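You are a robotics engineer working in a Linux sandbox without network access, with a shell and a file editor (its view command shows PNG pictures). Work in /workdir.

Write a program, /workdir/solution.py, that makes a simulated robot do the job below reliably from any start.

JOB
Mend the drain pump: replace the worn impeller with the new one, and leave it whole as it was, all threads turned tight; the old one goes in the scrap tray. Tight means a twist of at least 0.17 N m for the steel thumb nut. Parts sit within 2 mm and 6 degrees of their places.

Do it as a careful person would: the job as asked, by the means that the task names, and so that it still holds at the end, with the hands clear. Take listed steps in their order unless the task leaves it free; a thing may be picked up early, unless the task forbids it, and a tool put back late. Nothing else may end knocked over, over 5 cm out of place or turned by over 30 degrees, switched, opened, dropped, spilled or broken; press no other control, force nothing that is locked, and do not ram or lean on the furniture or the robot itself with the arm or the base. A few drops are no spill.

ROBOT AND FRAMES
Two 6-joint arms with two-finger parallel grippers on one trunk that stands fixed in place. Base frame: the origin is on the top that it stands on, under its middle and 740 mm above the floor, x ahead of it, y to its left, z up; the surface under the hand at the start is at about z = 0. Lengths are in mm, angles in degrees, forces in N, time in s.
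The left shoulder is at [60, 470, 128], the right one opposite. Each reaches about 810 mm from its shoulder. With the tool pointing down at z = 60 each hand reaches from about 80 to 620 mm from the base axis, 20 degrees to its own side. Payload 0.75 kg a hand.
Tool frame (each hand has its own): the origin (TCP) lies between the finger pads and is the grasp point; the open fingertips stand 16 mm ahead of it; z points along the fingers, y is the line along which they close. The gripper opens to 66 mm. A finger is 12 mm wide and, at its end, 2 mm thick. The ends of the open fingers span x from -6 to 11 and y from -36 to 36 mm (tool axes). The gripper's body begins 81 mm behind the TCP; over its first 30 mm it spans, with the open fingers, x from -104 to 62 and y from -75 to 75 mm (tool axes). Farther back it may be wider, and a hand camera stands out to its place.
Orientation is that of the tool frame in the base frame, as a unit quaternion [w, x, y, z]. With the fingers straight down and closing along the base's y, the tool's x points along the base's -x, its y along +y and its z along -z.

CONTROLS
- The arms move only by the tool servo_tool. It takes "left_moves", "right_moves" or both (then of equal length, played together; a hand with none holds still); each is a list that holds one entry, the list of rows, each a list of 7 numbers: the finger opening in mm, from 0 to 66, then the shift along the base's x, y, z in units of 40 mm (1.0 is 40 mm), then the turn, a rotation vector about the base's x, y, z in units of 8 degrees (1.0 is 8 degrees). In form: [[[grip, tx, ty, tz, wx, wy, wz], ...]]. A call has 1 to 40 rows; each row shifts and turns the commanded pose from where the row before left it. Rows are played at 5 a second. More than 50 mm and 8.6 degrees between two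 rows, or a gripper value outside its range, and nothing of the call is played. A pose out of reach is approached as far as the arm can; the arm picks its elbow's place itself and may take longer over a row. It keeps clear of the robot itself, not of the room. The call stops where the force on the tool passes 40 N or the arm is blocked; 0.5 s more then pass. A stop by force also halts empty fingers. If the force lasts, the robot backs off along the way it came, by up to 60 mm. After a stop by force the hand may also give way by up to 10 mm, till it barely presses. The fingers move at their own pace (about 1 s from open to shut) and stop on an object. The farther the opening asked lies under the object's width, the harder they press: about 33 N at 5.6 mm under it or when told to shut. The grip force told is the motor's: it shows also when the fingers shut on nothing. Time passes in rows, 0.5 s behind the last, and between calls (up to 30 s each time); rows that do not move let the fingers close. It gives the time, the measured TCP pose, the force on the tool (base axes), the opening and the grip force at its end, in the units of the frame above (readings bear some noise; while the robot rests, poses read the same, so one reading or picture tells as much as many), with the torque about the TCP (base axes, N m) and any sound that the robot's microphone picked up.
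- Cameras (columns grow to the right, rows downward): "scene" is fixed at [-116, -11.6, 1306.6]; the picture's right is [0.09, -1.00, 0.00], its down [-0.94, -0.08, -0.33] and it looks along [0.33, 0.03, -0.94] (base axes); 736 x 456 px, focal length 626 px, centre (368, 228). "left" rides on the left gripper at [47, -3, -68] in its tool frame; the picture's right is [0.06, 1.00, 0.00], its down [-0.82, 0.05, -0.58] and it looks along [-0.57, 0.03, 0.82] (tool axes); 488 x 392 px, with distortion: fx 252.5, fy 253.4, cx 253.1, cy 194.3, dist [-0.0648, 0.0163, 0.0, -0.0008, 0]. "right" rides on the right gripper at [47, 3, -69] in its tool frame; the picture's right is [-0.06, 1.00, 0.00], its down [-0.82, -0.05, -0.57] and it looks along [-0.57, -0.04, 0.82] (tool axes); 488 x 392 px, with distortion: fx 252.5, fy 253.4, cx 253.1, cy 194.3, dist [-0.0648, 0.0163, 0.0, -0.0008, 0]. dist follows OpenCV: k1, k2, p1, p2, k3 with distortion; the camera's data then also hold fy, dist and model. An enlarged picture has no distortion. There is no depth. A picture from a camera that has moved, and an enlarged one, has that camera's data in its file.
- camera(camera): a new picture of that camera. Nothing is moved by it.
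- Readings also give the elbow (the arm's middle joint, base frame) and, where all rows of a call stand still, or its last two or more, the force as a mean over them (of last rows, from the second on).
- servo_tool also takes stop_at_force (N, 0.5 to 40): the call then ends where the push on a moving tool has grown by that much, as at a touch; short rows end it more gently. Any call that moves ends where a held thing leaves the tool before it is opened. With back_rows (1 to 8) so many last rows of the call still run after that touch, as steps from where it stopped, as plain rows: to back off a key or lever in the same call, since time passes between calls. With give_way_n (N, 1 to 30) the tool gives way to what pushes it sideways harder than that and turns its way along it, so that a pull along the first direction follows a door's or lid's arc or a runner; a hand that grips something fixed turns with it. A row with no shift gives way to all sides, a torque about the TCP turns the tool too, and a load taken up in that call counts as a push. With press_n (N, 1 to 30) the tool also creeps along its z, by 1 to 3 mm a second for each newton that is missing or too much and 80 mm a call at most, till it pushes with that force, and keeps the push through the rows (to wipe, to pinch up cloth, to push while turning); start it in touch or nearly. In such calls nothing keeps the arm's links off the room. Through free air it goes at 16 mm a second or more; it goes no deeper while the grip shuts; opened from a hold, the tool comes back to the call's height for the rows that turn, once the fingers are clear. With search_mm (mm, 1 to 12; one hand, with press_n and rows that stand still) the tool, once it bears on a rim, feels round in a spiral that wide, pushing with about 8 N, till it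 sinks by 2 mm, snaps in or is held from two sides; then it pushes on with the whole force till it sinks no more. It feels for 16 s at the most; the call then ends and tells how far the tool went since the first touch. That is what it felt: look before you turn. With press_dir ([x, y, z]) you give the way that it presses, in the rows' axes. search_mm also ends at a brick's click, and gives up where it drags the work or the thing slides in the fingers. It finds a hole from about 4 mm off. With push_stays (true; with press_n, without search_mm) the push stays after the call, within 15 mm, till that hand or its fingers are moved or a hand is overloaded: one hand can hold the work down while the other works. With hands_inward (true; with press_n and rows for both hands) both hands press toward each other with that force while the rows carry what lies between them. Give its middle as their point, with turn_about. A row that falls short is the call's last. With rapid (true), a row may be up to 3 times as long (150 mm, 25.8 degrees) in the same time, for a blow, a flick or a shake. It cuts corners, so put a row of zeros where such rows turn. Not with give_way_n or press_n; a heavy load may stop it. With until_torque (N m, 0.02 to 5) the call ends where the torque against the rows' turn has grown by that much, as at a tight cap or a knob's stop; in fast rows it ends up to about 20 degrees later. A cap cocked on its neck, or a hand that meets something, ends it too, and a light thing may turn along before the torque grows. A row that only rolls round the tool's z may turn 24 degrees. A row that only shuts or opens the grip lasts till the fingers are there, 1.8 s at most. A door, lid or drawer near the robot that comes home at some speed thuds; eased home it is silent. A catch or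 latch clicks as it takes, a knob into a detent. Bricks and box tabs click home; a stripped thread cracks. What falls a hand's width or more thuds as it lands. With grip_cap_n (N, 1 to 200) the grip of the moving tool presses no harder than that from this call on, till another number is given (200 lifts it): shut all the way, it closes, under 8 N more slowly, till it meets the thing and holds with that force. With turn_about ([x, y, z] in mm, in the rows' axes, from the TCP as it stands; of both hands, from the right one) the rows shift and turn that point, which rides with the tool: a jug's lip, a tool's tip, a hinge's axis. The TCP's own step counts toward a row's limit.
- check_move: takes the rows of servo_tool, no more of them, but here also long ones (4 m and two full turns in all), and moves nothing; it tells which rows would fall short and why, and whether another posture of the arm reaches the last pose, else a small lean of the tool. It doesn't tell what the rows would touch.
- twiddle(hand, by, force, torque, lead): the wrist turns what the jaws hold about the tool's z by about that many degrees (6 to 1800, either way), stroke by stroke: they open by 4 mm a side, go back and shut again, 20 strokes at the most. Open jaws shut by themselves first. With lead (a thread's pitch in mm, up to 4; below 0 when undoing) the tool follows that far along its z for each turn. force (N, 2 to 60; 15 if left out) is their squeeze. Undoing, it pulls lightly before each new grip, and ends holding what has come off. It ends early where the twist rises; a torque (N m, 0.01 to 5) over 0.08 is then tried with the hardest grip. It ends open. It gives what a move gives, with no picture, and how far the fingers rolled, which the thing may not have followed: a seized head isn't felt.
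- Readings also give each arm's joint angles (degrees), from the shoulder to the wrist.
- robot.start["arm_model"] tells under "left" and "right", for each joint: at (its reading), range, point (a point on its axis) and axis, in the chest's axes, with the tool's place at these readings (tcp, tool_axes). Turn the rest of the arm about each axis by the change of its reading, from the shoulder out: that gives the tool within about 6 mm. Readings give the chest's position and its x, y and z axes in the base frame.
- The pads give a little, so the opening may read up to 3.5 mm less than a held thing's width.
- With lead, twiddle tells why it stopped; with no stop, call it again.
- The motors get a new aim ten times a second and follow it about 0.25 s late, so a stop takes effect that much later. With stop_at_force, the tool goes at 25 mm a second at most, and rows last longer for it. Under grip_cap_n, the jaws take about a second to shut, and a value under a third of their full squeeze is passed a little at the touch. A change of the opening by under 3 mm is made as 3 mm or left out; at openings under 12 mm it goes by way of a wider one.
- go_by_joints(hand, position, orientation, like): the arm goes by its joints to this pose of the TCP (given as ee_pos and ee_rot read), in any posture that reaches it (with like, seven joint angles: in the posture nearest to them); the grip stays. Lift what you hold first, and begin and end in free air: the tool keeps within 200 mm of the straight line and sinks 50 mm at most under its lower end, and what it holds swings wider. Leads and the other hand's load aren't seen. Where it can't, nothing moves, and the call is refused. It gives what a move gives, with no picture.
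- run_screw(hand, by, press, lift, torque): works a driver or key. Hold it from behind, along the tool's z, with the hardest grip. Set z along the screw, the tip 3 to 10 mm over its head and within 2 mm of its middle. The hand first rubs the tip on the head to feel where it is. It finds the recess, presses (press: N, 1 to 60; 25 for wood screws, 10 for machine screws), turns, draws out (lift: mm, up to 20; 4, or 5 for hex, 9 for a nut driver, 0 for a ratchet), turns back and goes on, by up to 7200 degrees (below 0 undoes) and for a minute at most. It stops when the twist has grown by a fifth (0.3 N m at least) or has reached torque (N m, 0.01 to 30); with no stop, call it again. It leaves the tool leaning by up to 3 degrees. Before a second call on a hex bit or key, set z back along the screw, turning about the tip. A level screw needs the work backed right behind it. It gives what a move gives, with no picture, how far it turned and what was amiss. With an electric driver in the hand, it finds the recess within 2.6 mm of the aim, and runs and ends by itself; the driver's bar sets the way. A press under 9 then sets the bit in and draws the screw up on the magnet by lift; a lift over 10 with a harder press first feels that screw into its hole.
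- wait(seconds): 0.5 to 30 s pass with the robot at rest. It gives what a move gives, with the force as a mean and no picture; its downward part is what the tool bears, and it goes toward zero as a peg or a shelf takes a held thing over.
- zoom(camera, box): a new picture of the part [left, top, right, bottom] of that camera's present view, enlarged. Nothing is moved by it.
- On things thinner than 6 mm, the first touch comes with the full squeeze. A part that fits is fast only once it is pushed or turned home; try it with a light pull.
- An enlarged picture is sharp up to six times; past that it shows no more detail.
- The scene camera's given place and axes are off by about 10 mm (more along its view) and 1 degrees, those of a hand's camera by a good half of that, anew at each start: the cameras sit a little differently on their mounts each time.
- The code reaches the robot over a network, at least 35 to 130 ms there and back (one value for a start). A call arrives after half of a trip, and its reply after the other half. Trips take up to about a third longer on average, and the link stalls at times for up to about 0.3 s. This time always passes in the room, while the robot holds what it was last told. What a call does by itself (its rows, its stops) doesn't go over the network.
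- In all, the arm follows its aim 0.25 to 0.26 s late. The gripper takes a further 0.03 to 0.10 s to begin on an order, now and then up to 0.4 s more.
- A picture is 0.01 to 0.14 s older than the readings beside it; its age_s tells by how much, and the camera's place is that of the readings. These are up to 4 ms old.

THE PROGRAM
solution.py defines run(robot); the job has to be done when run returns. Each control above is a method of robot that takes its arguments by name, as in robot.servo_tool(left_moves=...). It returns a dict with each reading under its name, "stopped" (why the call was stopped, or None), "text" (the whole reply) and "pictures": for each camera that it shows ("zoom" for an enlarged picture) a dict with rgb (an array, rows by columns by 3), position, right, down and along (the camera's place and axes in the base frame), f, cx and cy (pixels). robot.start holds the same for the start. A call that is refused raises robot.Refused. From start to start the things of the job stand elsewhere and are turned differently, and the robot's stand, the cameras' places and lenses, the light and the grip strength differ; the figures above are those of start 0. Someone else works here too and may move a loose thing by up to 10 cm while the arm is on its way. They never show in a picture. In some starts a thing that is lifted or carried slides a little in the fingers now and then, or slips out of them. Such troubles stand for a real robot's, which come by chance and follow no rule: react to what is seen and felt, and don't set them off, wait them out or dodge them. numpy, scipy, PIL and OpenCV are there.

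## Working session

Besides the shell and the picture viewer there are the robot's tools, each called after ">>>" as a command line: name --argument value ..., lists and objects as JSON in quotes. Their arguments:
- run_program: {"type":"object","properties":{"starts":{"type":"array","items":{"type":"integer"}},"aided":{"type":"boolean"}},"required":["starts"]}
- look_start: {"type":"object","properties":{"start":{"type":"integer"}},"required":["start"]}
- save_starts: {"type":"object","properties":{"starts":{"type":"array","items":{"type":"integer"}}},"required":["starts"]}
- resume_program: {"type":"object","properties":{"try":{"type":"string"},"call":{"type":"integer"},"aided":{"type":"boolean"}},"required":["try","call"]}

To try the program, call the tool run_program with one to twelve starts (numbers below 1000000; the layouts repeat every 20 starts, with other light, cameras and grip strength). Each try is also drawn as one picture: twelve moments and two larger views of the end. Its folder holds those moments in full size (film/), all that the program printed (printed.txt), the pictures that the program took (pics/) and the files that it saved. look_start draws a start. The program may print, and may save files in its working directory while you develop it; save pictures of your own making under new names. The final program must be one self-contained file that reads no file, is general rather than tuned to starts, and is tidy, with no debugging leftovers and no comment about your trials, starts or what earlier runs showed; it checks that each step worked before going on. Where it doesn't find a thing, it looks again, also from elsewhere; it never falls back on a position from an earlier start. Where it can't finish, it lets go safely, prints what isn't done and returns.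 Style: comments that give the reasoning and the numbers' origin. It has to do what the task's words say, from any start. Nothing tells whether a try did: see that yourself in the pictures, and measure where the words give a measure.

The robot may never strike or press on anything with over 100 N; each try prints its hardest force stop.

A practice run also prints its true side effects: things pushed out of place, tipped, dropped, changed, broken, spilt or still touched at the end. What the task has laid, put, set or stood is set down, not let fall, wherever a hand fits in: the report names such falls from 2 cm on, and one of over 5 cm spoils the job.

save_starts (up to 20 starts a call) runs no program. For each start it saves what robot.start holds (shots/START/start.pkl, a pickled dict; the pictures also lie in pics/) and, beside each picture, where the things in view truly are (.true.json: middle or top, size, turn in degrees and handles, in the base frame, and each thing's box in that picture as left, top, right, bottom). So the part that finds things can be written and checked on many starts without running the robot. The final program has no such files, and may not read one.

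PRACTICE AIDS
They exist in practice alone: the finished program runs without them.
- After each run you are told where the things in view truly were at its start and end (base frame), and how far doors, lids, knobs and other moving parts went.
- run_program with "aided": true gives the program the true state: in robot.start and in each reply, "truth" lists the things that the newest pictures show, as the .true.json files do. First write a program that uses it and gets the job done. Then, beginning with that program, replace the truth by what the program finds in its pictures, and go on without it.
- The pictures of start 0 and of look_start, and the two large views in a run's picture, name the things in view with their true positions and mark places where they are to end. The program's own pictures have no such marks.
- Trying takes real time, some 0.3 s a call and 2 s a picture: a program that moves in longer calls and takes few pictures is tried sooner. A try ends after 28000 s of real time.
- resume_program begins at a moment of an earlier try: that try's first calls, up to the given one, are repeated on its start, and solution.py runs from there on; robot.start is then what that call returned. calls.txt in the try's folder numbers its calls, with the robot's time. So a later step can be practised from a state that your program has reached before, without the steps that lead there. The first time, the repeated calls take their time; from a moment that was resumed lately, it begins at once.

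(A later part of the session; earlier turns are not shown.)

```bash
cd /workdir && cat src/d_*.py
```

```text
# ---------------------------------------------------------------- one arm

PINCH = np.array([0, 0, 11.0])  # the point of the tool that parts are held at, 5 mm above the fingertips
PAD = PINCH + [2, 0, 0]  # the middle of the pads, which reach from x = -4 to 9 there
# Points of the gripper's body, its camera and the wrist, as given for the robot.
BODY = np.array([(x, y, z) for x in (-104, -62, -20, 21, 62) for y in (-75, -37, 0, 37, 75) for z in (-81, -111)]
                + [(x, y, -55) for x in (35, 70) for y in (-20, 20)]
                + [(x, y, -230) for x in (-45, 45) for y in (-45, 45)])
TURNS = (0, 45, -45, 90, -90, 22, -22, 68, -68, 112, -112, 135, -135, 158, -158, 180)  # of the wrist, by preference


class Trouble(Exception):
    """A step did not work; the text says what is wrong."""


def within_hand(points, gap, margin=6):
    """How deep these points of the tool's frame lie within a margin round the body, the camera and the fingers,
    which widen toward the body as their tips' outline does."""
    x, y, z = np.transpose(points)
    back = 16 - z
    depths = ([83 - np.abs(x + 21), 75 - np.abs(y), -81 - z], [52 - np.abs(x - 30), 40 - np.abs(y), -50 - z],
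              [x + 2.3 + 0.34 * back, 8.2 + 0.18 * back - x, gap / 2 + 1.6 + 0.48 * back - np.abs(y), back + 3 - margin])
    return np.maximum(0, np.max([np.min(depth, 0) for depth in depths], 0) + margin)


def tool(point, yaw, lean=0, at=(0, 0, 0)):
    """A tool pose: fingers down, turned by yaw, then leaning about the line along which they close.

    The tool's point `at` lies at `point`. At yaw 0 the hand's camera is on the robot's side; a positive
    lean points the fingers away from it.
    """
    return pose(rot_z(yaw) @ rot([0, -lean, 0]) @ DOWN, point) @ shift(*-np.array(at, float))


class Hand:
    def __init__(self, robot, name, state):
        self.robot, self.name, self.state = robot, name, state
        arm = robot.start["arm_model"][name]
        joints = np.array(arm["point"])
        self.shoulder = joints[1] + robot.start["chest position"]
        self.upper, self.fore = norm(joints[3] - joints[1]), norm(joints[5] - joints[3])
        self.length = norm(arm["tcp"] - joints[5])
        self.side = np.sign(self.shoulder[1])
        self.grip, self.station = 66, None
        self.droop = 8  # how far under its command the tool comes to rest
        self.aim, self.aim_known = pose(DOWN, self.read[:3, 3]), False  # the command, from which the rows count
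        self.offsets = np.zeros(6)  # true joint angles less those read
        first = View(robot.start["pictures"][name])
        self.given_mount = inv(self.read) @ first.given
        self.mount = self.finger_mount = self.given_mount  # the camera in the tool's frame
        self.lens = first.f, first.centre + 0.5, first.size
        self.pads = np.zeros((2, 3))  # how far each finger sits from where it should
        self.part, self.held, self.width = None, None, 0  # what the fingers hold, its pose in them, across how much

    # -------- readings and the arm's geometry

    def value(self, key):
        return self.state[f"{self.name}_{key}"]

    @property
    def gap(self):
        return self.value("finger_gap")

    @property
    def force(self):
        return np.array(self.value("ft_force"))

    @property
    def twist(self):
        """The torque (N m) that works against a clockwise turn of the tool."""
        return -float(self.value("ft_torque") @ self.read[:3, 2])

    @property
    def read(self):
        w, x, y, z = self.value("ee_rot")
        return pose(Rotation.from_quat([x, y, z, w]).as_matrix(), self.value("ee_pos"))

    @property
    def pose(self):
        return self.corrected(self.read, self.offsets)

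    def posture(self, T):
        """Wrist, elbow, the elbow's axis and the wrist's pitch axis of the elbow-up arm with its tool at T."""
        wrist = apply(T, [0, 0, -self.length])
        span = wrist - self.shoulder
        across = unit(np.cross(UP, span))
        cos = (self.upper ** 2 + span @ span - self.fore ** 2) / (2 * self.upper * norm(span))
        elbow = self.shoulder + rot(-across * np.degrees(np.arccos(min(cos, 1)))) @ unit(span) * self.upper
        return wrist, elbow, across, unit(np.cross(wrist - elbow, T[:3, 2]))

    def corrected(self, T, offsets):
        """Where the tool at T gets to when each of the six joints turns by its offset."""
        wrist, elbow, across, pitch_axis = self.posture(T)
        joints = ((self.shoulder, UP), (self.shoulder, across), (elbow, across),
                  (wrist, unit(wrist - elbow)), (wrist, pitch_axis), (wrist, T[:3, 2]))
        for (point, axis), angle in reversed(list(zip(joints, offsets))):
            T = turn_at(rot(axis * angle), point) @ T
        return T

    def reading_for(self, T):
        aim = T
        for _ in range(3):
            aim = aim @ inv(self.corrected(aim, self.offsets)) @ T
        return aim

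    def distance(self, points):
        return norm((points - self.shoulder)[..., :2], axis=-1)

    def azimuth(self, point):
        return bearing(point - self.shoulder)

    def roll(self, T):
        """The last joint's angle: 0 with the camera toward the shoulder."""
        pitch_axis = self.posture(T)[3]
        return np.degrees(np.arctan2(-T[:3, 0] @ pitch_axis, T[:3, 1] @ pitch_axis))

    def spare_reach(self, T):
        """How many mm the arm may stretch further at T; below 0 too where a joint would be near its end. An arm
        that is stretched in full can snap over, so 14 mm are kept for its model's error and for its droop."""
        wrist, elbow, _, _ = self.posture(T)
        limits = (118 - norm(swing(unit(wrist - elbow), T[:3, 2])), self.distance(T[:3, 3]) - 190)
        return self.upper + self.fore - 14 - norm(wrist - self.shoulder) if min(limits) > 0 else min(limits)

    def at_ease(self, T):
        """Whether the arm reaches T with the wrist well bent, and rolled far less than it can be."""
        wrist, elbow, across, _ = self.posture(T)
        bend = np.cross(unit(wrist - elbow), T[:3, 2]) @ across
        return self.spare_reach(T) >= 0 and bend > 0.25 and abs(self.roll(T)) < 137

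    def leaning(self, T, lean, about=PINCH):
        """T, leaning outward in the arm's plane about a point of the tool."""
        centre = apply(T, about)
        return turn_at(rot(-lean * np.cross(UP, heading(self.azimuth(centre)))), centre) @ T

    def lean_needed(self, T, spare=4, about=PINCH):
        """The least lean that leaves this much reach to spare at T, or else the one that leaves the most."""
        tried = []
        for lean in range(61):
            tried.append((lean, self.spare_reach(self.leaning(T, lean, about))))
            if tried[-1][1] >= spare:
                break
        return best(tried)[0]

    def within_reach(self, T, spare=0, about=PINCH):
        return self.leaning(T, self.lean_needed(T, spare, about), about)

    def roll_range(self, T):
        """How far the wrist may roll either way at T: to 10 degrees from its ends, unless the gripper's body
        would come within 65 mm of the axis of the robot's pole."""
        def limit(sense):
            for roll in range(0, 165, 5):
                body = apply(T @ pose(rot_z(self.roll(T) - sense * (roll + 5))), BODY)
                if roll >= 45 and norm(body[:, :2], axis=1).min() < 65:
                    return sense * roll
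            return sense * 165
        return limit(-1), limit(1)

    def watching(self, point, distance, roll=0):
        """A pose from which the camera sees a point that far below the tool just ahead of the fingertips, or
        between them if the point is so near the shoulder that the arm can't fold up enough."""
        at = (-0.3 * distance, 0, distance)
        T = tool(point, self.azimuth(point) + roll, at=at)
        outward = max(0, 220 - self.distance(T[:3, 3])) * heading(self.azimuth(T[:3, 3]))
        return self.within_reach(shift(*outward) @ T, about=at)

    # -------- motion

    def call(self, control, **options):
        try:
            reply = getattr(self.robot, control)(**options)
        except self.robot.Refused as refusal:
            raise Trouble(f"{control} is refused for the {self.name} hand: {refusal}") from refusal
        self.state.update(reply)
        return reply

    def play(self, aims, grip=None, **options):
        """Sets the grip, then leads the commanded pose through these poses."""
        if grip is not None:
            self.grip, aims = grip, [self.aim, *aims]
        rows, last = [], self.aim
        for T in aims:
            rows.append([float(self.grip), *((T[:3, 3] - last[:3, 3]) / 40).tolist(),
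                         *(rotvec(T[:3, :3] @ last[:3, :3].T) / 8).tolist()])
            last = T
        for k in range(0, len(rows), 40):
            stopped = self.call("servo_tool", **{f"{self.name}_moves": [rows[k:k + 40]]}, **options)["stopped"] or ""
            if stopped:
                break
        self.aim = last
        if stopped:  # the robot has chosen a new command, somewhere near the reading
            self.aim, self.aim_known = self.read, False
        if self.part and ("left the tool" in stopped or self.gap < self.width - 5):
            raise Trouble(f"the {self.part.name} has left the fingers")
        if stopped:
            raise Trouble(f"the {self.name} hand is stopped: {stopped}")

    def sync(self):
        """Makes the robot's command equal to aim again, and undoes it if the elbow has snapped over (it is straight
        at 11 degrees) or the forearm has rolled over; go_by_joints is the one control that takes a pose."""
        elbow, forearm = self.value("joint angles")[3:5]
        astray = elbow < 14 or abs(forearm) > 90 and self.read[2, 3] > 200  # the latter takes room
        if astray or not self.aim_known:
            like = (self.robot.start if astray else self.state)[f"{self.name}_joint angles"]
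            if astray: note("astray", elbow, forearm)  # DBG
            x, y, z, w = Rotation.from_matrix(self.aim[:3, :3]).as_quat().tolist()
            self.call("go_by_joints", hand=self.name, position=self.aim[:3, 3].tolist(), orientation=[w, x, y, z],
                      like=like)
            self.aim_known = True

    def path(self, a, b, step):
        """Poses on the straight line from a to b, with the wrist rolling the way that its range allows."""
        leans = [swing(-UP, T[:3, 2]) for T in (a, b)]
        yaws = [self.azimuth(T[:3, 3]) + wrap(bearing(-(rot(-lean) @ T[:3, 0])) - self.azimuth(T[:3, 3]))
                for T, lean in zip((a, b), leans)]
        n = int(max(norm(b[:3, 3] - a[:3, 3]) / step, (abs(yaws[1] - yaws[0]) + norm(leans[1] - leans[0])) / 8)) + 1
        return [pose(rot(leans[0] + s * (leans[1] - leans[0])) @ rot_z(yaws[0] + s * (yaws[1] - yaws[0])) @ DOWN,
                     a[:3, 3] + s * (b[:3, 3] - a[:3, 3])) for s in np.arange(1, n + 1) / n]

    def move(self, *targets, step=25, **options):
        """Moves the tool through these true poses."""
        self.station = None
        stops = [self.aim] + [shift(z=self.droop) @ self.reading_for(T) for T in targets]
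        self.play([T for a, b in zip(stops, stops[1:]) for T in self.path(a, b, step)], **options)

    def travel(self, target, level, **options):
        """Goes up, across with the pinch at least at this level, and down to target."""
        ends = [self.corrected(shift(z=-self.droop) @ self.aim, self.offsets), target]
        tops = [self.within_reach(shift(z=max(0, level - apply(T, PINCH)[2])) @ T) for T in ends]
        self.move(*tops, target, step=35, **options)
        if self.aim_known:
            self.droop = np.clip((self.aim - self.read)[2, 3], 0, 15)
        self.sync()

    def overlooking(self, inward, lean=15):
        """A pose with the camera 400 mm over the table, turned so many degrees from ahead toward the middle."""
        return tool(self.shoulder + 250 * heading(-self.side * inward) + 220 * UP, -self.side * inward, lean)

    def overlook(self, inward):
        if self.station != inward:
            self.travel(self.overlooking(inward), 200)
            self.station = inward

    def park(self):
        self.overlook(15)

    def nudge(self, offset, turn=(0, 0, 0), about=PINCH, rows=1):
        """Shifts and turns the commanded pose (in the base's axes, about a point of the tool)."""
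        centre, rows = apply(self.aim, about), max(rows, int(norm(offset) / 25 + norm(turn) / 8) + 1)
        self.play([shift(*(s * np.array(offset, float))) @ turn_at(rot(s * np.array(turn, float)), centre) @ self.aim
                   for s in np.arange(1, rows + 1) / rows])

    def withdraw(self, aim):
        """Leads the command straight to this pose; at the edge of its reach the tool leans as it goes."""
        self.play(self.path(self.aim, self.within_reach(aim, min(-6, self.spare_reach(self.aim))), 7))

    def rise(self, height):
        self.withdraw(shift(z=height) @ self.aim)

    def back_out(self, length):
        self.withdraw(self.aim @ shift(z=-length))

    def spin(self, angle, rise=0, about=PINCH, **options):
        """Rolls the tool (clockwise from above if positive); such rows allow 24 degrees and 0.4 mm."""
        n = int(max(abs(angle) / 23.9, np.hypot(rise, np.radians(angle) * about[0]) / 0.39)) + 1
        self.play([self.aim @ shift(z=-rise * s) @ turn_at(rot_z(angle * s), about)
                   for s in np.arange(1, n + 1) / n], **options)

    def spin_to(self, roll, **options):
        self.spin(self.roll(self.aim) - roll, **options)

    def wiggle(self, offset, angle, circle=0):
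        """Shifts the command while the held part turns to and fro about its own axis and, with circle, feels
        round on a spiral that wide. Sliding one way takes away most of the friction across it."""
        n = 4 * max(int(np.ceil(angle / 8)), 4 if circle else 1)
        self.play([shift(*(s * offset + circle * np.sin(np.pi * s) * heading(720 * s))) @ self.aim
                   @ turn_at(rot(self.held[:3, 2] * angle * (1 - 4 * abs((s + 0.25) % 1 - 0.5))), self.held[:3, 3])
                   for s in np.arange(1, n + 1) / n])

    def error(self, target, point=PINCH):
        """The shift of a point of the tool and the turn that would bring the tool to target."""
        now = self.pose
        return apply(target, point) - apply(now, point), rotvec(target[:3, :3] @ now[:3, :3].T)

    def trim(self, target, point=PINCH, within=(1.5, 2.5, 1.5), tries=6):
        """Brings a point of the tool to its place at target, within so many mm sideways and in height and
        so many degrees.

        Friction holds each joint until the command has moved some mm on and then lets it jump, so only
        what is out of bounds is corrected, and by 0.6 of its size.
        """
        for _ in range(tries):
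            offset, turn = self.error(target, point)
            out = np.array([norm(offset[:2]), abs(offset[2]), norm(turn)]) > within
            if not out.any():
                break
            self.nudge(0.6 * offset * out[[0, 0, 1]], 0.6 * turn * out[2], point)
        if _: note("trim", _, *self.error(target, point))  # DBG

    def set_grip(self, opening, **options):
        self.play([self.aim], opening, **options)
        return self.gap

    # -------- the hand's camera

    def camera_pose(self):
        return self.pose @ self.mount

    def finger_outline(self, finger, gap):
        sign = (1, -1)[finger]
        return (FINGERTIP + [0, gap / 2, 0]) * [1, sign, 1] + self.pads[finger]

    def look(self, points=None, margin=12):
        """A picture enlarged to hold these points of the base frame, or the whole view."""
        if points is None:
            picture = self.call("camera", camera=self.name)["pictures"][self.name]
        else:
            f, centre, size = self.lens
            seen = apply(inv(self.camera_pose()), points)
            box = zoom_box(centre + f * seen[:, :2] / np.maximum(seen[:, 2:], 10), size, margin)
            picture = self.call("zoom", camera=self.name, box=box)["pictures"]["zoom"]
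        view = View(picture)
        T = view.given @ inv(self.given_mount)  # a newer reading: the arm creeps on for a while after a move
        self.state[f"{self.name}_ee_pos"] = T[:3, 3]
        self.state[f"{self.name}_ee_rot"] = np.roll(Rotation.from_matrix(T[:3, :3]).as_quat(), 1)
        view.read, view.gap, view.pose = self.read, self.gap, self.camera_pose()
        for finger in (0, 1):
            corners = view.pixel(apply(inv(self.mount), self.finger_outline(finger, self.gap)))
            ends = [corners[tip] + 3000 * unit(corners[end] - corners[tip]) for tip, end in ((1, 0), (3, 4))]
            polygon = np.round(np.vstack([ends[0], corners[1:4], ends[1]])).astype(np.int32)
            cv2.fillPoly(view.blocked, [polygon], 1)
            cv2.polylines(view.blocked, [polygon], True, 1, int(2.4 * view.f / 90) + 3)  # 1.2 mm all round
        return view

    def see_fingers(self):
        """Finds the camera's true place on the hand from the fingertips at two openings."""
        views = []
        for opening in (30, 58):
            self.set_grip(opening)
            views.append(self.look(apply(self.pose, [[x, y, 8] for x in (-25, 25) for y in (-44, 44)])))
        spots = [(i, s) for i, n in enumerate((12, 1, 8, 12)) for s in (np.arange(n) + 1) / (n + 1)]

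        def outline(view, finger, offset):
            corners = self.finger_outline(finger, view.gap) - self.pads[finger]
            points = np.array([corners[i] + s * (corners[i + 1] - corners[i]) for i, s in spots])
            pixels = view.pixel(apply(inv(self.given_mount), points + np.asarray(offset)[..., None, :]))
            corners = view.pixel(apply(inv(self.given_mount), corners))
            along = unit(np.diff(corners, axis=0))[[i for i, _ in spots]]
            return pixels, along[:, ::-1] * [-1, 1] * (1, -1)[finger]  # the normals point outward

        # The mount is some 6 mm off, and more along the view: three times that is searched for the place
        # where the outlines are dark inside and light outside.
        grid = np.mgrid[-18:18.1:1.2, -18:18.1:1.2, -28:28.1:4].reshape(3, -1).T @ self.given_mount[:3, :3].T
        score = 0
        for view in views:
            grey = cv2.GaussianBlur(np.log(view.rgb.max(2).astype(np.float32) + 8), (0, 0), 1.5)
            for finger in (0, 1):
                pixels, normals = outline(view, finger, grid)
                contrast = view.sample(pixels + 5 * normals, grey) - view.sample(pixels - 5 * normals, grey)
                score = score + np.clip(contrast, -0.4, 0.4).mean(1)
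        x = np.r_[grid[np.argmax(score)], np.zeros(6)]
        for reach in (9, 5, 3):
            found = []
            for view in views:
                for finger in (0, 1):
                    pixels, normals = outline(view, finger, x[:3] + x[3:].reshape(2, 3)[finger])
                    offsets, strength = view.edges_across(pixels, normals, reach, 1)
                    found.append((view, finger, pixels + offsets * normals, strength[:, 0] > 6))

            def misses(x):
                # Fingers sit about 0.6 mm off each and have a little play, worth 2 px.
                parts = [x[3:] / 0.6]
                for view, finger, edge, valid in found:
                    pixels, normals = outline(view, finger, x[:3] + x[3:].reshape(2, 3)[finger])
                    parts.append(((pixels - edge) * normals).sum(1)[valid] / 2)
                return np.concatenate(parts)
            result = least_squares(misses, x, loss="soft_l1")
            x = result.x
        self.finger_mount = shift(*-x[:3]) @ self.given_mount
        self.mount, self.pads = self.finger_mount, x[3:].reshape(2, 3)
        note("fingers", (np.abs(result.fun[6:]) < 1).sum() / (4 * len(spots)), -x[:3], x[3:], view=views[0])  # DBG
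        return (np.abs(result.fun[6:]) < 1).sum() > 0.7 * 4 * len(spots)

    def calibrate(self, sightings, pump):
        """Fits the joints' offsets, the camera's mount and the pump's place to sightings of the pump.

        A sighting is a pose as read and the pump's pose in the camera's frame. The spreads allowed are
        those given for the robot: the wrist's joints err by degrees, the big joints by half a degree.
        """
        tip = np.array([0, 0, 16.0])

        def unpack(x):
            mount = shift(*x[6:9]) @ turn_at(rot(x[9:12]), tip) @ self.finger_mount
            return x[:6], mount, pose(rot_z(bearing(pump[:3, 0]) + x[14]), (*(pump[:2, 3] + x[12:14]), 0))

        def misses(x):
            offsets, mount, place = unpack(x)
            parts = [x / [0.5, 0.5, 0.5, 3, 3, 3, 0.6, 0.5, 0.8, 0.5, 0.5, 0.5, 200, 200, 50]]
            for read, seen in sightings:
                T = self.corrected(read, offsets) @ mount @ seen
                blur = max(1, norm(seen[:3, 3]) / 300) ** 2  # a far sighting tells less
                parts.append((apply(T, 100 * UP) - apply(place, 100 * UP)) / (0.6 * blur))
                parts.append(rotvec(T[:3, :3] @ place[:3, :3].T) / [0.2, 0.2, 0.4] / blur)
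            return np.concatenate(parts)
        result = least_squares(misses, np.zeros(15))
        self.offsets, self.mount, place = unpack(result.x)
        return place, float(np.sqrt(np.mean(result.fun[15:] ** 2)))
```

```bash
cd /workdir && cat src/e_*.py
```

```text
# ---------------------------------------------------------------- the parts, and seeing them

PITCH, THREAD = 1, 6  # a nut comes free 6 mm above its seat, after six turns
TIGHT = 0.28  # the 0.17 N m that are asked, and a margin for a reading that is good to 0.05
FOUND = 0.58  # a right fit finds 0.6 to 0.95 of a model's edges, a wrong one about 0.4
BARRED = 50  # so many faults rule out a way to take a part
# Colours, as ranges of green / red and blue / red that allow for the cameras' casts, for glare and for the
# light that the mat and the trays throw on a part.
GREY, BROWN, TEAL = ((0.8, 1.7), (0.78, 1.8)), ((0.5, 1.0), (0.3, 0.8)), ((1.45, 4), (1.35, 4))


@dataclass(eq=False)
class Part:
    name: str
    solids: list
    colour: tuple
    radius: float
    seat: np.ndarray  # where its foot sits in the pump's frame
    play: float  # how loosely it sits there
    entry: float  # how far above its seat it first meets the pump
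    grips: tuple  # at which heights and across how many mm it can be held, the usual one first
    lying: tuple  # the tilts at which it can come to rest after a fall, from its outline and its centre of mass
    squeeze: float = 33
    wiggle: float = 7  # by how many degrees it is turned to and fro as it goes in
    push: float = 5  # and with how many N at the most
    rest: float = 0  # how far above its seat it stands when it is put on
    ears: float = 0  # how far they stand out beyond the radius
    fitted: bool = True  # on or in its seat
    pose: np.ndarray = None  # where it is while it is neither fitted nor held
    hand: Hand = None  # the hand that takes it off and fits it
    misses: int = 0  # how often the fingers have missed it

    def __post_init__(self):
        self.offset = np.zeros(3)  # from its seat, while it is fitted
        self.pinch, self.width = self.grips[0]
        self.points = skeleton(self.solids, 4)
        self.height = self.points[:, 2].max()

    @property
    def rise(self):
        return self.offset[2]

    @property
    def seated(self):
        """Home, or for a nut at least on its thread and not on top of its stud."""
        return self.fitted and self.rise <= 1.6 * self.rest

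    def middle(self, T):
        return apply(T, self.height / 2 * UP)

    def lowest(self, T):
        return apply(T, self.points)[:, 2].min()

    def highest(self, T):
        return apply(T, self.points)[:, 2].max()

    def resting(self, R, point):
        """Its pose when it is turned by R and rests on the level of this point, with its middle over it."""
        T = pose(R, point - self.middle(pose(R)))
        return shift(z=point[2] - self.lowest(T)) @ T

    def box(self, T, margin=0):
        corners = apply(T, around(np.zeros(3), self.radius + self.ears, 0, self.height))
        return np.vstack([around(corner, margin, 0, 0) for corner in corners])

    def surroundings(self, point, radius):
        """A box that holds the part wherever it lies within radius of this point."""
        return around(point, radius + self.radius + self.ears, 0, 2 * self.radius)

    def footing(self, T):
        """The middles of circles of the part's radius that cover it at T."""
        return apply(T, [(x, 0, self.height / 2) for x in (-self.ears, 0, self.ears)])

    def shows_its_colour(self, view, T, others):
        inside = apply(T, np.vstack([solid.middle + 0.7 * (skeleton([solid], 4) - solid.middle) for solid in self.solids]))
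        pixels = view.project(inside[unhidden(view, inside, others)])
        col, row = pixels[view.shows(pixels)].astype(int).T
        rgb = view.rgb[row, col] + 3.0
        return len(rgb) > 5 and all(lo < np.median(rgb[:, k] / rgb[:, 0]) < hi for k, (lo, hi) in enumerate(self.colour, 1))

    def fits(self, view, poses, radius, others, slack):
        """The best fits of the part in a picture, from these poses and all within radius of them."""
        if self.ears:  # first its round body, then their direction
            poses, radius = [T @ pose(rot_z(yaw)) for T in search(view, self.solids[:3], poses, radius, step=2)
                             for yaw in range(-90, 90, 3)], 2
        return [fit(view, self.solids, T, (12, 8, 5, 3, 2), others, slack, self.height / 2 * UP)
                for T in search(view, self.solids, poses, radius, step=max(1.5, radius / 35))]


class Bench:
    """What is known of the things on the table, and the looking that keeps it true."""

    def __init__(self, robot):
        state = dict(robot.start)
        self.left, self.right = self.hands = [Hand(robot, name, state) for name in ("left", "right")]
        self.nuts = [Part("thumb nut", NUT, GREY, radius=12, seat=np.array([x, 0, 95.3]), play=0.4, entry=16.1,
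                          grips=((11, 23),), lying=(50, 90, 180), rest=THREAD) for x in (-STUD, STUD)]
        self.cover = Part("cover", COVER, GREY, radius=31, seat=89.2 * UP, play=0.6, entry=22.2, ears=41,
                          grips=((35, 29), (3, 61)), lying=(109, 127, 143, 180), wiggle=1.2)
        self.strainer = Part("strainer", STRAINER, TEAL, radius=30, seat=82.1 * UP, play=0.6, entry=4.1,
                             grips=((19, 39), (5.6, 59)), lying=(120, 180), squeeze=14)  # thin plastic
        self.worn, self.new = (Part(name, IMPELLER, colour, radius=24, seat=68.2 * UP, play=0.1, entry=15.5,
                                    grips=((20.5, 15), (1.7, 46)), lying=(127, 180), wiggle=40, push=11)
                               for name, colour in (("worn impeller", BROWN), ("new impeller", GREY)))
        self.new.fitted = False
        self.parts = [*self.nuts, self.cover, self.strainer, self.worn, self.new]
        self.pump = self.table = self.tray = None
        self.rims = np.zeros((0, 3))  # of the trays, beside the part that was last seen from close by

    def home(self, part, above=0):
        return self.pump @ shift(*(part.seat + above * UP))

    def place(self, part):
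        hand = self.holder(part)
        return hand.pose @ hand.held if hand else self.home(part) @ shift(*part.offset) if part.fitted else part.pose

    def pump_solids(self, without=None):
        return MOTOR + [solid.moved(part.seat + part.offset) for part in self.parts
                        if part.fitted and part is not without for solid in part.solids]

    def lying_about(self, without=None):
        return [part for part in self.parts if part is not without and not part.fitted and part.pose is not None]

    def bodies(self, without):
        return [(self.pump_solids(without), self.pump), *((part.solids, part.pose) for part in self.lying_about(without))]

    def other(self, hand):
        return self.right if hand is self.left else self.left

    def hand_for(self, point):
        return min(self.hands, key=lambda hand: hand.distance(point))

    def holder(self, part):
        return next((hand for hand in self.hands if hand.part is part), None)

    def carried(self, hand):
        return [(hand.part.solids, self.place(hand.part))] if hand.part else []

    def obstacles(self, part):
        """Points on the edges of the pump, the trays and the other parts."""
        bodies = [*self.bodies(part), ([OUTLET], self.pump), ([SCRAP_TRAY], self.tray)]
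        return np.vstack([self.rims, *(apply(T, skeleton(solids, 10)) for solids, T in bodies)])

    def faults(self, hand, T, width, obstacles):
        """A count of what speaks against the hand being at T, opened for this width. Coming near the light
        things counts little; a strained arm counts more, and most of all coming near the table, the wall or
        the robot's pole, which stands on the base's axis."""
        body = apply(T, BODY)
        low = body[:, 2] < 10 + 3 * self.table.floor(body)  # the parts tray's rim is 16 mm high
        return (((within_hand(apply(inv(T), obstacles), min(66, width + 17)) / 4) ** 2).sum() + self.table.near_leaflet(body, 25).sum()
                + BARRED * (not hand.at_ease(T))
                + 2 * BARRED * (low | (body[:, 0] > self.table.wall - 15) | (norm(body[:, :2], axis=1) < 75)).sum())

    def go(self, hand, target, **options):
        """Brings one hand to a pose, with the other out of its way. The fingers, or what they hold, pass 25 mm
        over the pump and whatever has fallen on it."""
        top = max([137 if self.cover.fitted else 112] + [part.highest(part.pose) for part in self.lying_about()])
        hanging = max(apply(T, PINCH)[2] - hand.part.lowest(T @ hand.held) for T in (hand.pose, target)) if hand.part else 5
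        self.other(hand).park()
        hand.travel(target, top + 25 + hanging, **options)

    # -------- from high up

    def find_pump(self, hand, inward):
        """Looks for the pump round its last place and at whatever is as yellow as its coils. Returns the
        picture and the pose, or None. The leaflet's drawings of it fit by up to 0.55, so more is asked."""
        def guesses():
            if self.pump is not None:
                yield self.pump[:3, 3] + 30 * UP, 110, [self.pump @ pose(rot_z(yaw)) for yaw in range(-30, 31, 6)], 0.62
            whole = hand.look()
            for pixel, _ in blobs(colour_masks(whole.rgb)["yellow"], 5)[:4]:
                coils, eye = whole.on_plane(pixel, COILS[2]), whole.pose[:3, 3]
                if min(norm(coils - other.shoulder) for other in self.hands) < 680:
                    # Until it is calibrated, the camera's aim is up to 7 degrees off, and so the distance by 12 %.
                    yield coils, 15, [pose(rot_z(yaw), eye + k * (coils - eye)) @ shift(*-COILS)
                                      for k in (0.88, 1, 1.12) for yaw in range(0, 360, 6)], 0.7
        self.other(hand).park()
        hand.overlook(inward if self.pump is None else inward - 55 - hand.side * hand.azimuth(self.pump[:3, 3]))
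        solids = self.pump_solids()
        for middle, radius, poses, enough in guesses():
            view = hand.look(around(middle, radius / 2 + 85, 30, 70), 4)
            T, score = best(fit(view, solids, T, (14, 10, 8, 6, 4, 3, 2), (), (40, 8), 60 * UP)
                            for T in search(view, solids, poses, radius, step=3, count=5))
            if T is not None: note("found", score, middle, T[:3, 3], bearing(T[:3, 0]), tilt(T), view=view, items=[(solids, T)])  # DBG
            if score >= enough:
                return view, T
        return None

    def calibrate(self, hand, view, T):
        """Learns the hand's errors from this and four closer sightings of the pump. Returns the pump's pose,
        or None if they disagree."""
        solids, sightings = self.pump_solids(), [(view.read, inv(view.pose) @ T)]
        pump, misfit = hand.calibrate(sightings, T)
        further = max(0, 0.7 * (hand.distance(pump[:3, 3]) - 540))  # a leaning hand keeps off
        for distance, roll in ((140, 0), (100, -70), (100, 70), (90, 0)):
            hand.travel(hand.watching(apply(pump, 100 * UP), distance + further, roll), 0)
            view = hand.look(apply(pump, PUMP_BOX), 25)
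            turned = [pump @ pose(rot_z(yaw)) for yaw in (-8, -4, 0, 4, 8)]
            T, score = best(fit(view, solids, T, (12, 8, 6, 4, 3, 2), (), (20, 8), 90 * UP)
                            for T in [pump] + search(view, solids, turned, 40, step=2, count=2))
            note("cal", score, apply(T, 100 * UP) - apply(pump, 100 * UP), rotvec(T[:3, :3] @ pump[:3, :3].T), view=view, items=[(solids, T)])  # DBG
            if score < FOUND:
                return None
            sightings.append((view.read, inv(view.pose) @ T))
            pump, misfit = hand.calibrate(sightings, pump)
        note("calibrated", misfit, hand.offsets, (hand.mount - hand.given_mount)[:3, 3], pump[:3, 3], bearing(pump[:3, 0]))  # DBG
        return pump if misfit < 1.5 else None

    def calibrate_hands(self):
        for hand in self.hands:
            for inward in (15, 35, 55):  # another background helps where the fingers show badly
                hand.overlook(inward)
                if hand.see_fingers():
                    break
            else:
                raise Trouble(f"the {hand.name} camera does not show its fingers")
            hand.park()
        pumps = {}
        for inward in (55, 55, 35, 75):  # the coils may face away from the first hand
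            for hand in self.hands:
                found = hand not in pumps and self.find_pump(hand, inward)
                pump = self.calibrate(hand, *found) if found else None
                if pump is not None:
                    self.pump = pumps[hand] = pump
        if len(pumps) < 2:
            raise Trouble("the pump is not to be seen")

        # One hand's sightings can't tell the error of its first joint, but the two hands have to agree.
        def turned(angles):
            return [turn_at(rot_z(a), hand.shoulder) @ pumps[hand] for a, hand in zip(angles, pumps)]

        def misses(angles):
            apart = inv(turned(angles)[0]) @ turned(angles)[1]
            return np.r_[angles / 0.7, apart[:2, 3] / 2, bearing(apart[:3, 0]) / 0.7]
        angles = least_squares(misses, np.zeros(2)).x
        note("tie", angles, misses(angles))  # DBG
        if norm(misses(angles)) < 6:  # else the pump was moved between the two
            self.pump = turned(angles)[1]
            for hand, angle in zip(pumps, angles):
                hand.offsets[0] += angle

    def find_pump_again(self, part):
        """Finds the pump after a mishap with this part, which may or may not be on it."""
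        for hand, _ in itertools.product(sorted(self.hands, key=lambda hand: hand.distance(self.pump[:3, 3])), range(2)):
            found = self.find_pump(hand, 55)
            if found:
                self.pump = upright(found[1])
                self.pump[2, 3] = 0
                return
            part.fitted = not part.fitted and self.seat_free(part)
        raise Trouble("the pump is not to be seen")

    def survey(self):
        """Maps the table anew, finds the scrap tray and gives each part to a hand that reaches its seat upright.
        An impeller goes to the hand on its tray's side if that can be; else it has to change hands."""
        views, pump = [], (self.pump_solids(), self.pump)
        for hand in sorted(self.hands, key=lambda hand: hand.station == 15):
            self.other(hand).park()
            for inward in (65, 15):
                hand.overlook(inward)
                views.append(hand.look())
        self.table = Table(views, pump)
        self.tray, _ = find_tray(views, self.table.middle(self.table.red), [pump])
        trays = {self.worn: self.tray[:3, 3], self.new: self.table.middle(self.table.blue)}
        for part in self.parts:
            seat, wish = self.home(part)[:3, 3], self.hand_for(trays.get(part, self.pump[:3, 3]))
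            part.hand = wish if wish.distance(seat) < 545 else self.hand_for(seat)
        note("plan", self.tray[:3, 3], [p.hand.name for p in self.parts])  # DBG

    # -------- from close by

    def see_pump(self, hand, without=None):
        """Refreshes the pump's pose as this hand sees it from where it is. A part whose height is in doubt
        is left out of the fit."""
        view, solids, others = hand.look(apply(self.pump, PUMP_BOX)), self.pump_solids(without), self.carried(hand)
        if without:
            others.append((without.solids, self.place(without)))

        def refine(T):
            return fit(view, solids, T, (10, 6, 4, 3, 2), others, (8, 8, 2, 0.5, 0.5, 5), 90 * UP)
        T, score = refine(self.pump)
        if score < 0.75:
            turned = [self.pump @ pose(rot_z(yaw)) for yaw in range(-12, 13, 3)]
            T, score = best([(T, score), *map(refine, search(view, solids, turned, 30, others))])
        note("pump", score, apply(T, 100 * UP) - apply(self.pump, 100 * UP), rotvec(T[:3, :3] @ self.pump[:3, :3].T), view=view, items=[(solids, T), *others])  # DBG
        if score < FOUND:
            raise Trouble("the pump is not where it was")
        self.pump = T
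        return view

    def see_fitted(self, hand, part):
        """Measures how a part stands on the pump; False if it isn't there. One picture tells little of
        distance, so the part is taken to be on its axis, and one that is then found home (no point of its
        rim over 2.3 mm high, of which 0.7 are the picture's error) to be at its seat's height."""
        view, others = self.see_pump(hand, part), [(self.pump_solids(part), self.pump)]

        def refine(z, sideways, upward):
            T, score = fit(view, part.solids, self.home(part, z), (4, 3, 2), others,
                           (sideways, sideways, upward, 2 * part.play, 2 * part.play, 1))
            return inv(self.home(part)) @ T, score
        T, score = best(refine(z, part.play, 3) for z in np.arange(0, part.entry + 2, 2.5))
        note("fitted", part.name, score, T[:3, 3], tilt(T), view=view, items=[(part.solids, self.home(part) @ T), *others])  # DBG
        # The pump's own rims can stand in for two thirds of a part's edges, but not of the impeller's.
        if score < (0.55 if part.solids is IMPELLER else 0.72) or not part.shows_its_colour(view, self.home(part) @ T, others):
            return False
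        if part.rest or T[2, 3] + part.radius * np.sin(np.radians(tilt(T))) > 2.3:
            part.offset = max(0, T[2, 3]) * UP
        else:
            part.offset = refine(0, 2 * part.play, 0.05)[0][:3, 3] * [1, 1, 0]
        return True

    def see_held(self, hand):
        """Refreshes the held part's pose in the fingers, where it may have slid or tipped."""
        part = hand.part
        view = hand.look(part.box(self.place(part), 5))
        view.pose = hand.mount  # so the fit is in the tool's frame, where the pads centre the part in y
        pinch = apply(inv(hand.held), PINCH)

        def refine(x=0, z=0, tip=0):
            return fit(view, part.solids, shift(x, 0, z) @ turn_at(rot([0, tip, 0]), PINCH) @ hand.held,
                       (24, 14, 8, 5, 3, 2), slack=(4, 1, 4, 1.5, 5, 5), pivot=pinch)
        held, score = refine()
        if score < 0.68:
            held, score = best(itertools.starmap(refine, itertools.product((-4, 0, 4), (0, 5), (-15, 0, 15))))
        note("held", score, apply(held, pinch), swing(-UP, held[:3, 2]), view=view, items=[(part.solids, held)])  # DBG
        if score >= FOUND:
            hand.held = held

    def see(self, hand, part, radius):
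        """Refreshes the pose of a part that should be within radius of where it was."""
        if part.fitted:
            return self.see_pump(hand)
        view, standing = hand.look(part.box(part.pose, radius)), tilt(part.pose) < 1
        slack = (5, 5, 2, 1, 1, 5) if standing else (5, 5)
        T, score = best(part.fits(view, [part.pose], radius, [(self.pump_solids(), self.pump)], slack))
        note("loose", part.name, score, *([] if T is None else [T[:3, 3], T[:3, 3] - part.pose[:3, 3], tilt(T)]), view=view, items=[(part.solids, part.pose if T is None else T)])  # DBG
        if score < FOUND:
            raise Trouble(f"the {part.name} is not where it was")
        part.pose = upright(T) if standing else T

    # -------- parts that have got away

    def seat_free(self, part):
        return not any(other.fitted and (other.seat == part.seat).all() for other in self.parts if other is not part)

    def on_pump(self, part):
        """Looks whether a part is in or squarely over its seat."""
        part.fitted = self.seat_free(part)
        if part.fitted:
            self.go(part.hand, part.hand.watching(apply(self.home(part), part.pinch * UP), 75))
            part.fitted = self.see_fitted(part.hand, part)
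        return part.fitted

    def seek(self, views, part, point, radius):
        """Looks in these pictures for a part that lies any way up, within radius of a point and about on its level.

        A round part seen from one end fits part of its model seen from the other, so the pose that accounts for
        the most edges wins, not the one that misses the fewest.
        """
        others, unsure, found = self.bodies(part), 3 if point[2] < 10 else 12, []
        places = [other.middle(self.place(other)) for other in self.parts if other is not part and self.place(other) is not None]

        def length(view, T):  # of the edges that should show; their points are 4 pixels apart
            return 4 * len(match(view, part.solids, T, others)[0]) * norm(part.middle(T) - view.pose[:3, 3]) / view.f
        if part.colour is not TEAL:  # nothing else has that colour, and the strainer's rims may lie over the housing's
            for view in views:
                claim(view, others)
        for view, tip in itertools.product(views, (0, 25, *part.lying)):  # at 25 degrees it leans on something
            poses = [part.resting(rot_z(yaw) @ rot([tip, 0, 0]), point) for yaw in range(0, 360, 20 if tip % 180 else 360)]
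            for T, score in part.fits(view, poses, radius, others, (8, 8, unsure, 8, 8, 10)):
                if score >= FOUND and length(view, T) > 4 * part.radius and part.shows_its_colour(view, T, others):
                    evidence = length(view, T) * (score - 0.5)
                    for second in (second for second in views if second is not view):
                        T, score = fit(second, part.solids, T, (14, 8, 5, 3, 2), others, (2, 2), part.height / 2 * UP)
                        evidence += length(second, T) * (score - 0.5)
                    if part.lowest(T) > -5 and all(norm(part.middle(T) - place) > 15 for place in places):
                        found.append((T, evidence))
        T, evidence = best(found)
        for view in views: note("seek", part.name, point, *([] if T is None else [part.middle(T), part.lowest(T), tilt(T), round(evidence), sorted({(round(tilt(T) / 5) * 5, int(round(e, -1))) for T, e in found}, key=lambda x: -x[1])[:5]]), view=view, items=[(part.solids, T) for T in [T] if T is not None])  # DBG
        if evidence < 2.5 * part.radius * (len(views) - 1) or T is None:  # a true pose gets over 5 times the radius
            return False
        part.pose = turn_at(rot(swing(T[:3, 2], UP)), part.middle(T)) @ T if tilt(T) < 6 else T
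        return True

    def inspect(self, part, radius):
        """Seeks a part from close above the place where it is thought to be. It is seen from two sides, for one
        picture of a circle leaves two ways in which it may be tipped."""
        middle, views, obstacles = part.middle(part.pose), [], self.obstacles(part)
        hand, point = self.hand_for(middle), np.r_[middle[:2], max(0, part.lowest(part.pose))]
        for side in (1, -1):
            poses = [hand.watching(middle, distance, side * roll) for distance in (100, 130, 170, 220) for roll in (70, 100, 40, 15)]
            faults = [self.faults(hand, T, 66, obstacles) for T in poses]
            if min(faults) >= BARRED:
                continue
            self.go(hand, poses[np.argmin(faults)])
            views.append(hand.look(part.surroundings(point, radius)))
        if not self.seek(views, part, point, radius):
            return False
        self.rims = rims_beside(views, (part.solids, part.pose))
        return True

    def find_loose(self, part, near):
        """Looks for a part from above this point, from above the pump and then over the whole table. Each odd
        patch in a picture is enlarged, and so are the point and the pump, on which a part could hardly be
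        told apart. What seems to be the part has to be borne out from close by."""
        near, pump = near * [1, 1, 0], self.pump[:3, 3] * [1, 1, 0]
        hands = sorted(self.hands, key=lambda hand: hand.distance(near))
        stations = [(hands[0], hands[0].watching(near, 230), [(near, 55)]),
                    (self.hand_for(pump), self.hand_for(pump).watching(pump + 50 * UP, 190),
                     [(pump + level * UP, 85) for level in (88, 112, 0, 48, 132)]),
                    *((hand, hand.overlooking(inward, lean), []) for hand in hands
                      for inward, lean in ((65, 15), (15, 15), (10, -10), (60, -10)))]
        for hand, station, places in stations:
            part.pose = None
            self.go(hand, station)
            things = [point for point in odd_things(hand.look(), self.bodies(part))
                      if self.hand_for(point).distance(point) < 740 and not self.table.near_leaflet(point, 4)]
            things = sorted(things, key=lambda point: norm(point - near))[:6]
            for point, radius in [(point + self.table.floor(point) * UP, 30) for point in things] + places:
                if self.seek([hand.look(part.surroundings(point, radius))], part, point, radius):
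                    if self.inspect(part, 15):
                        return
                    part.pose = None
                    self.go(hand, station)
        part.pose = shift(*near)
        raise Trouble(f"the {part.name} is not to be found")
```

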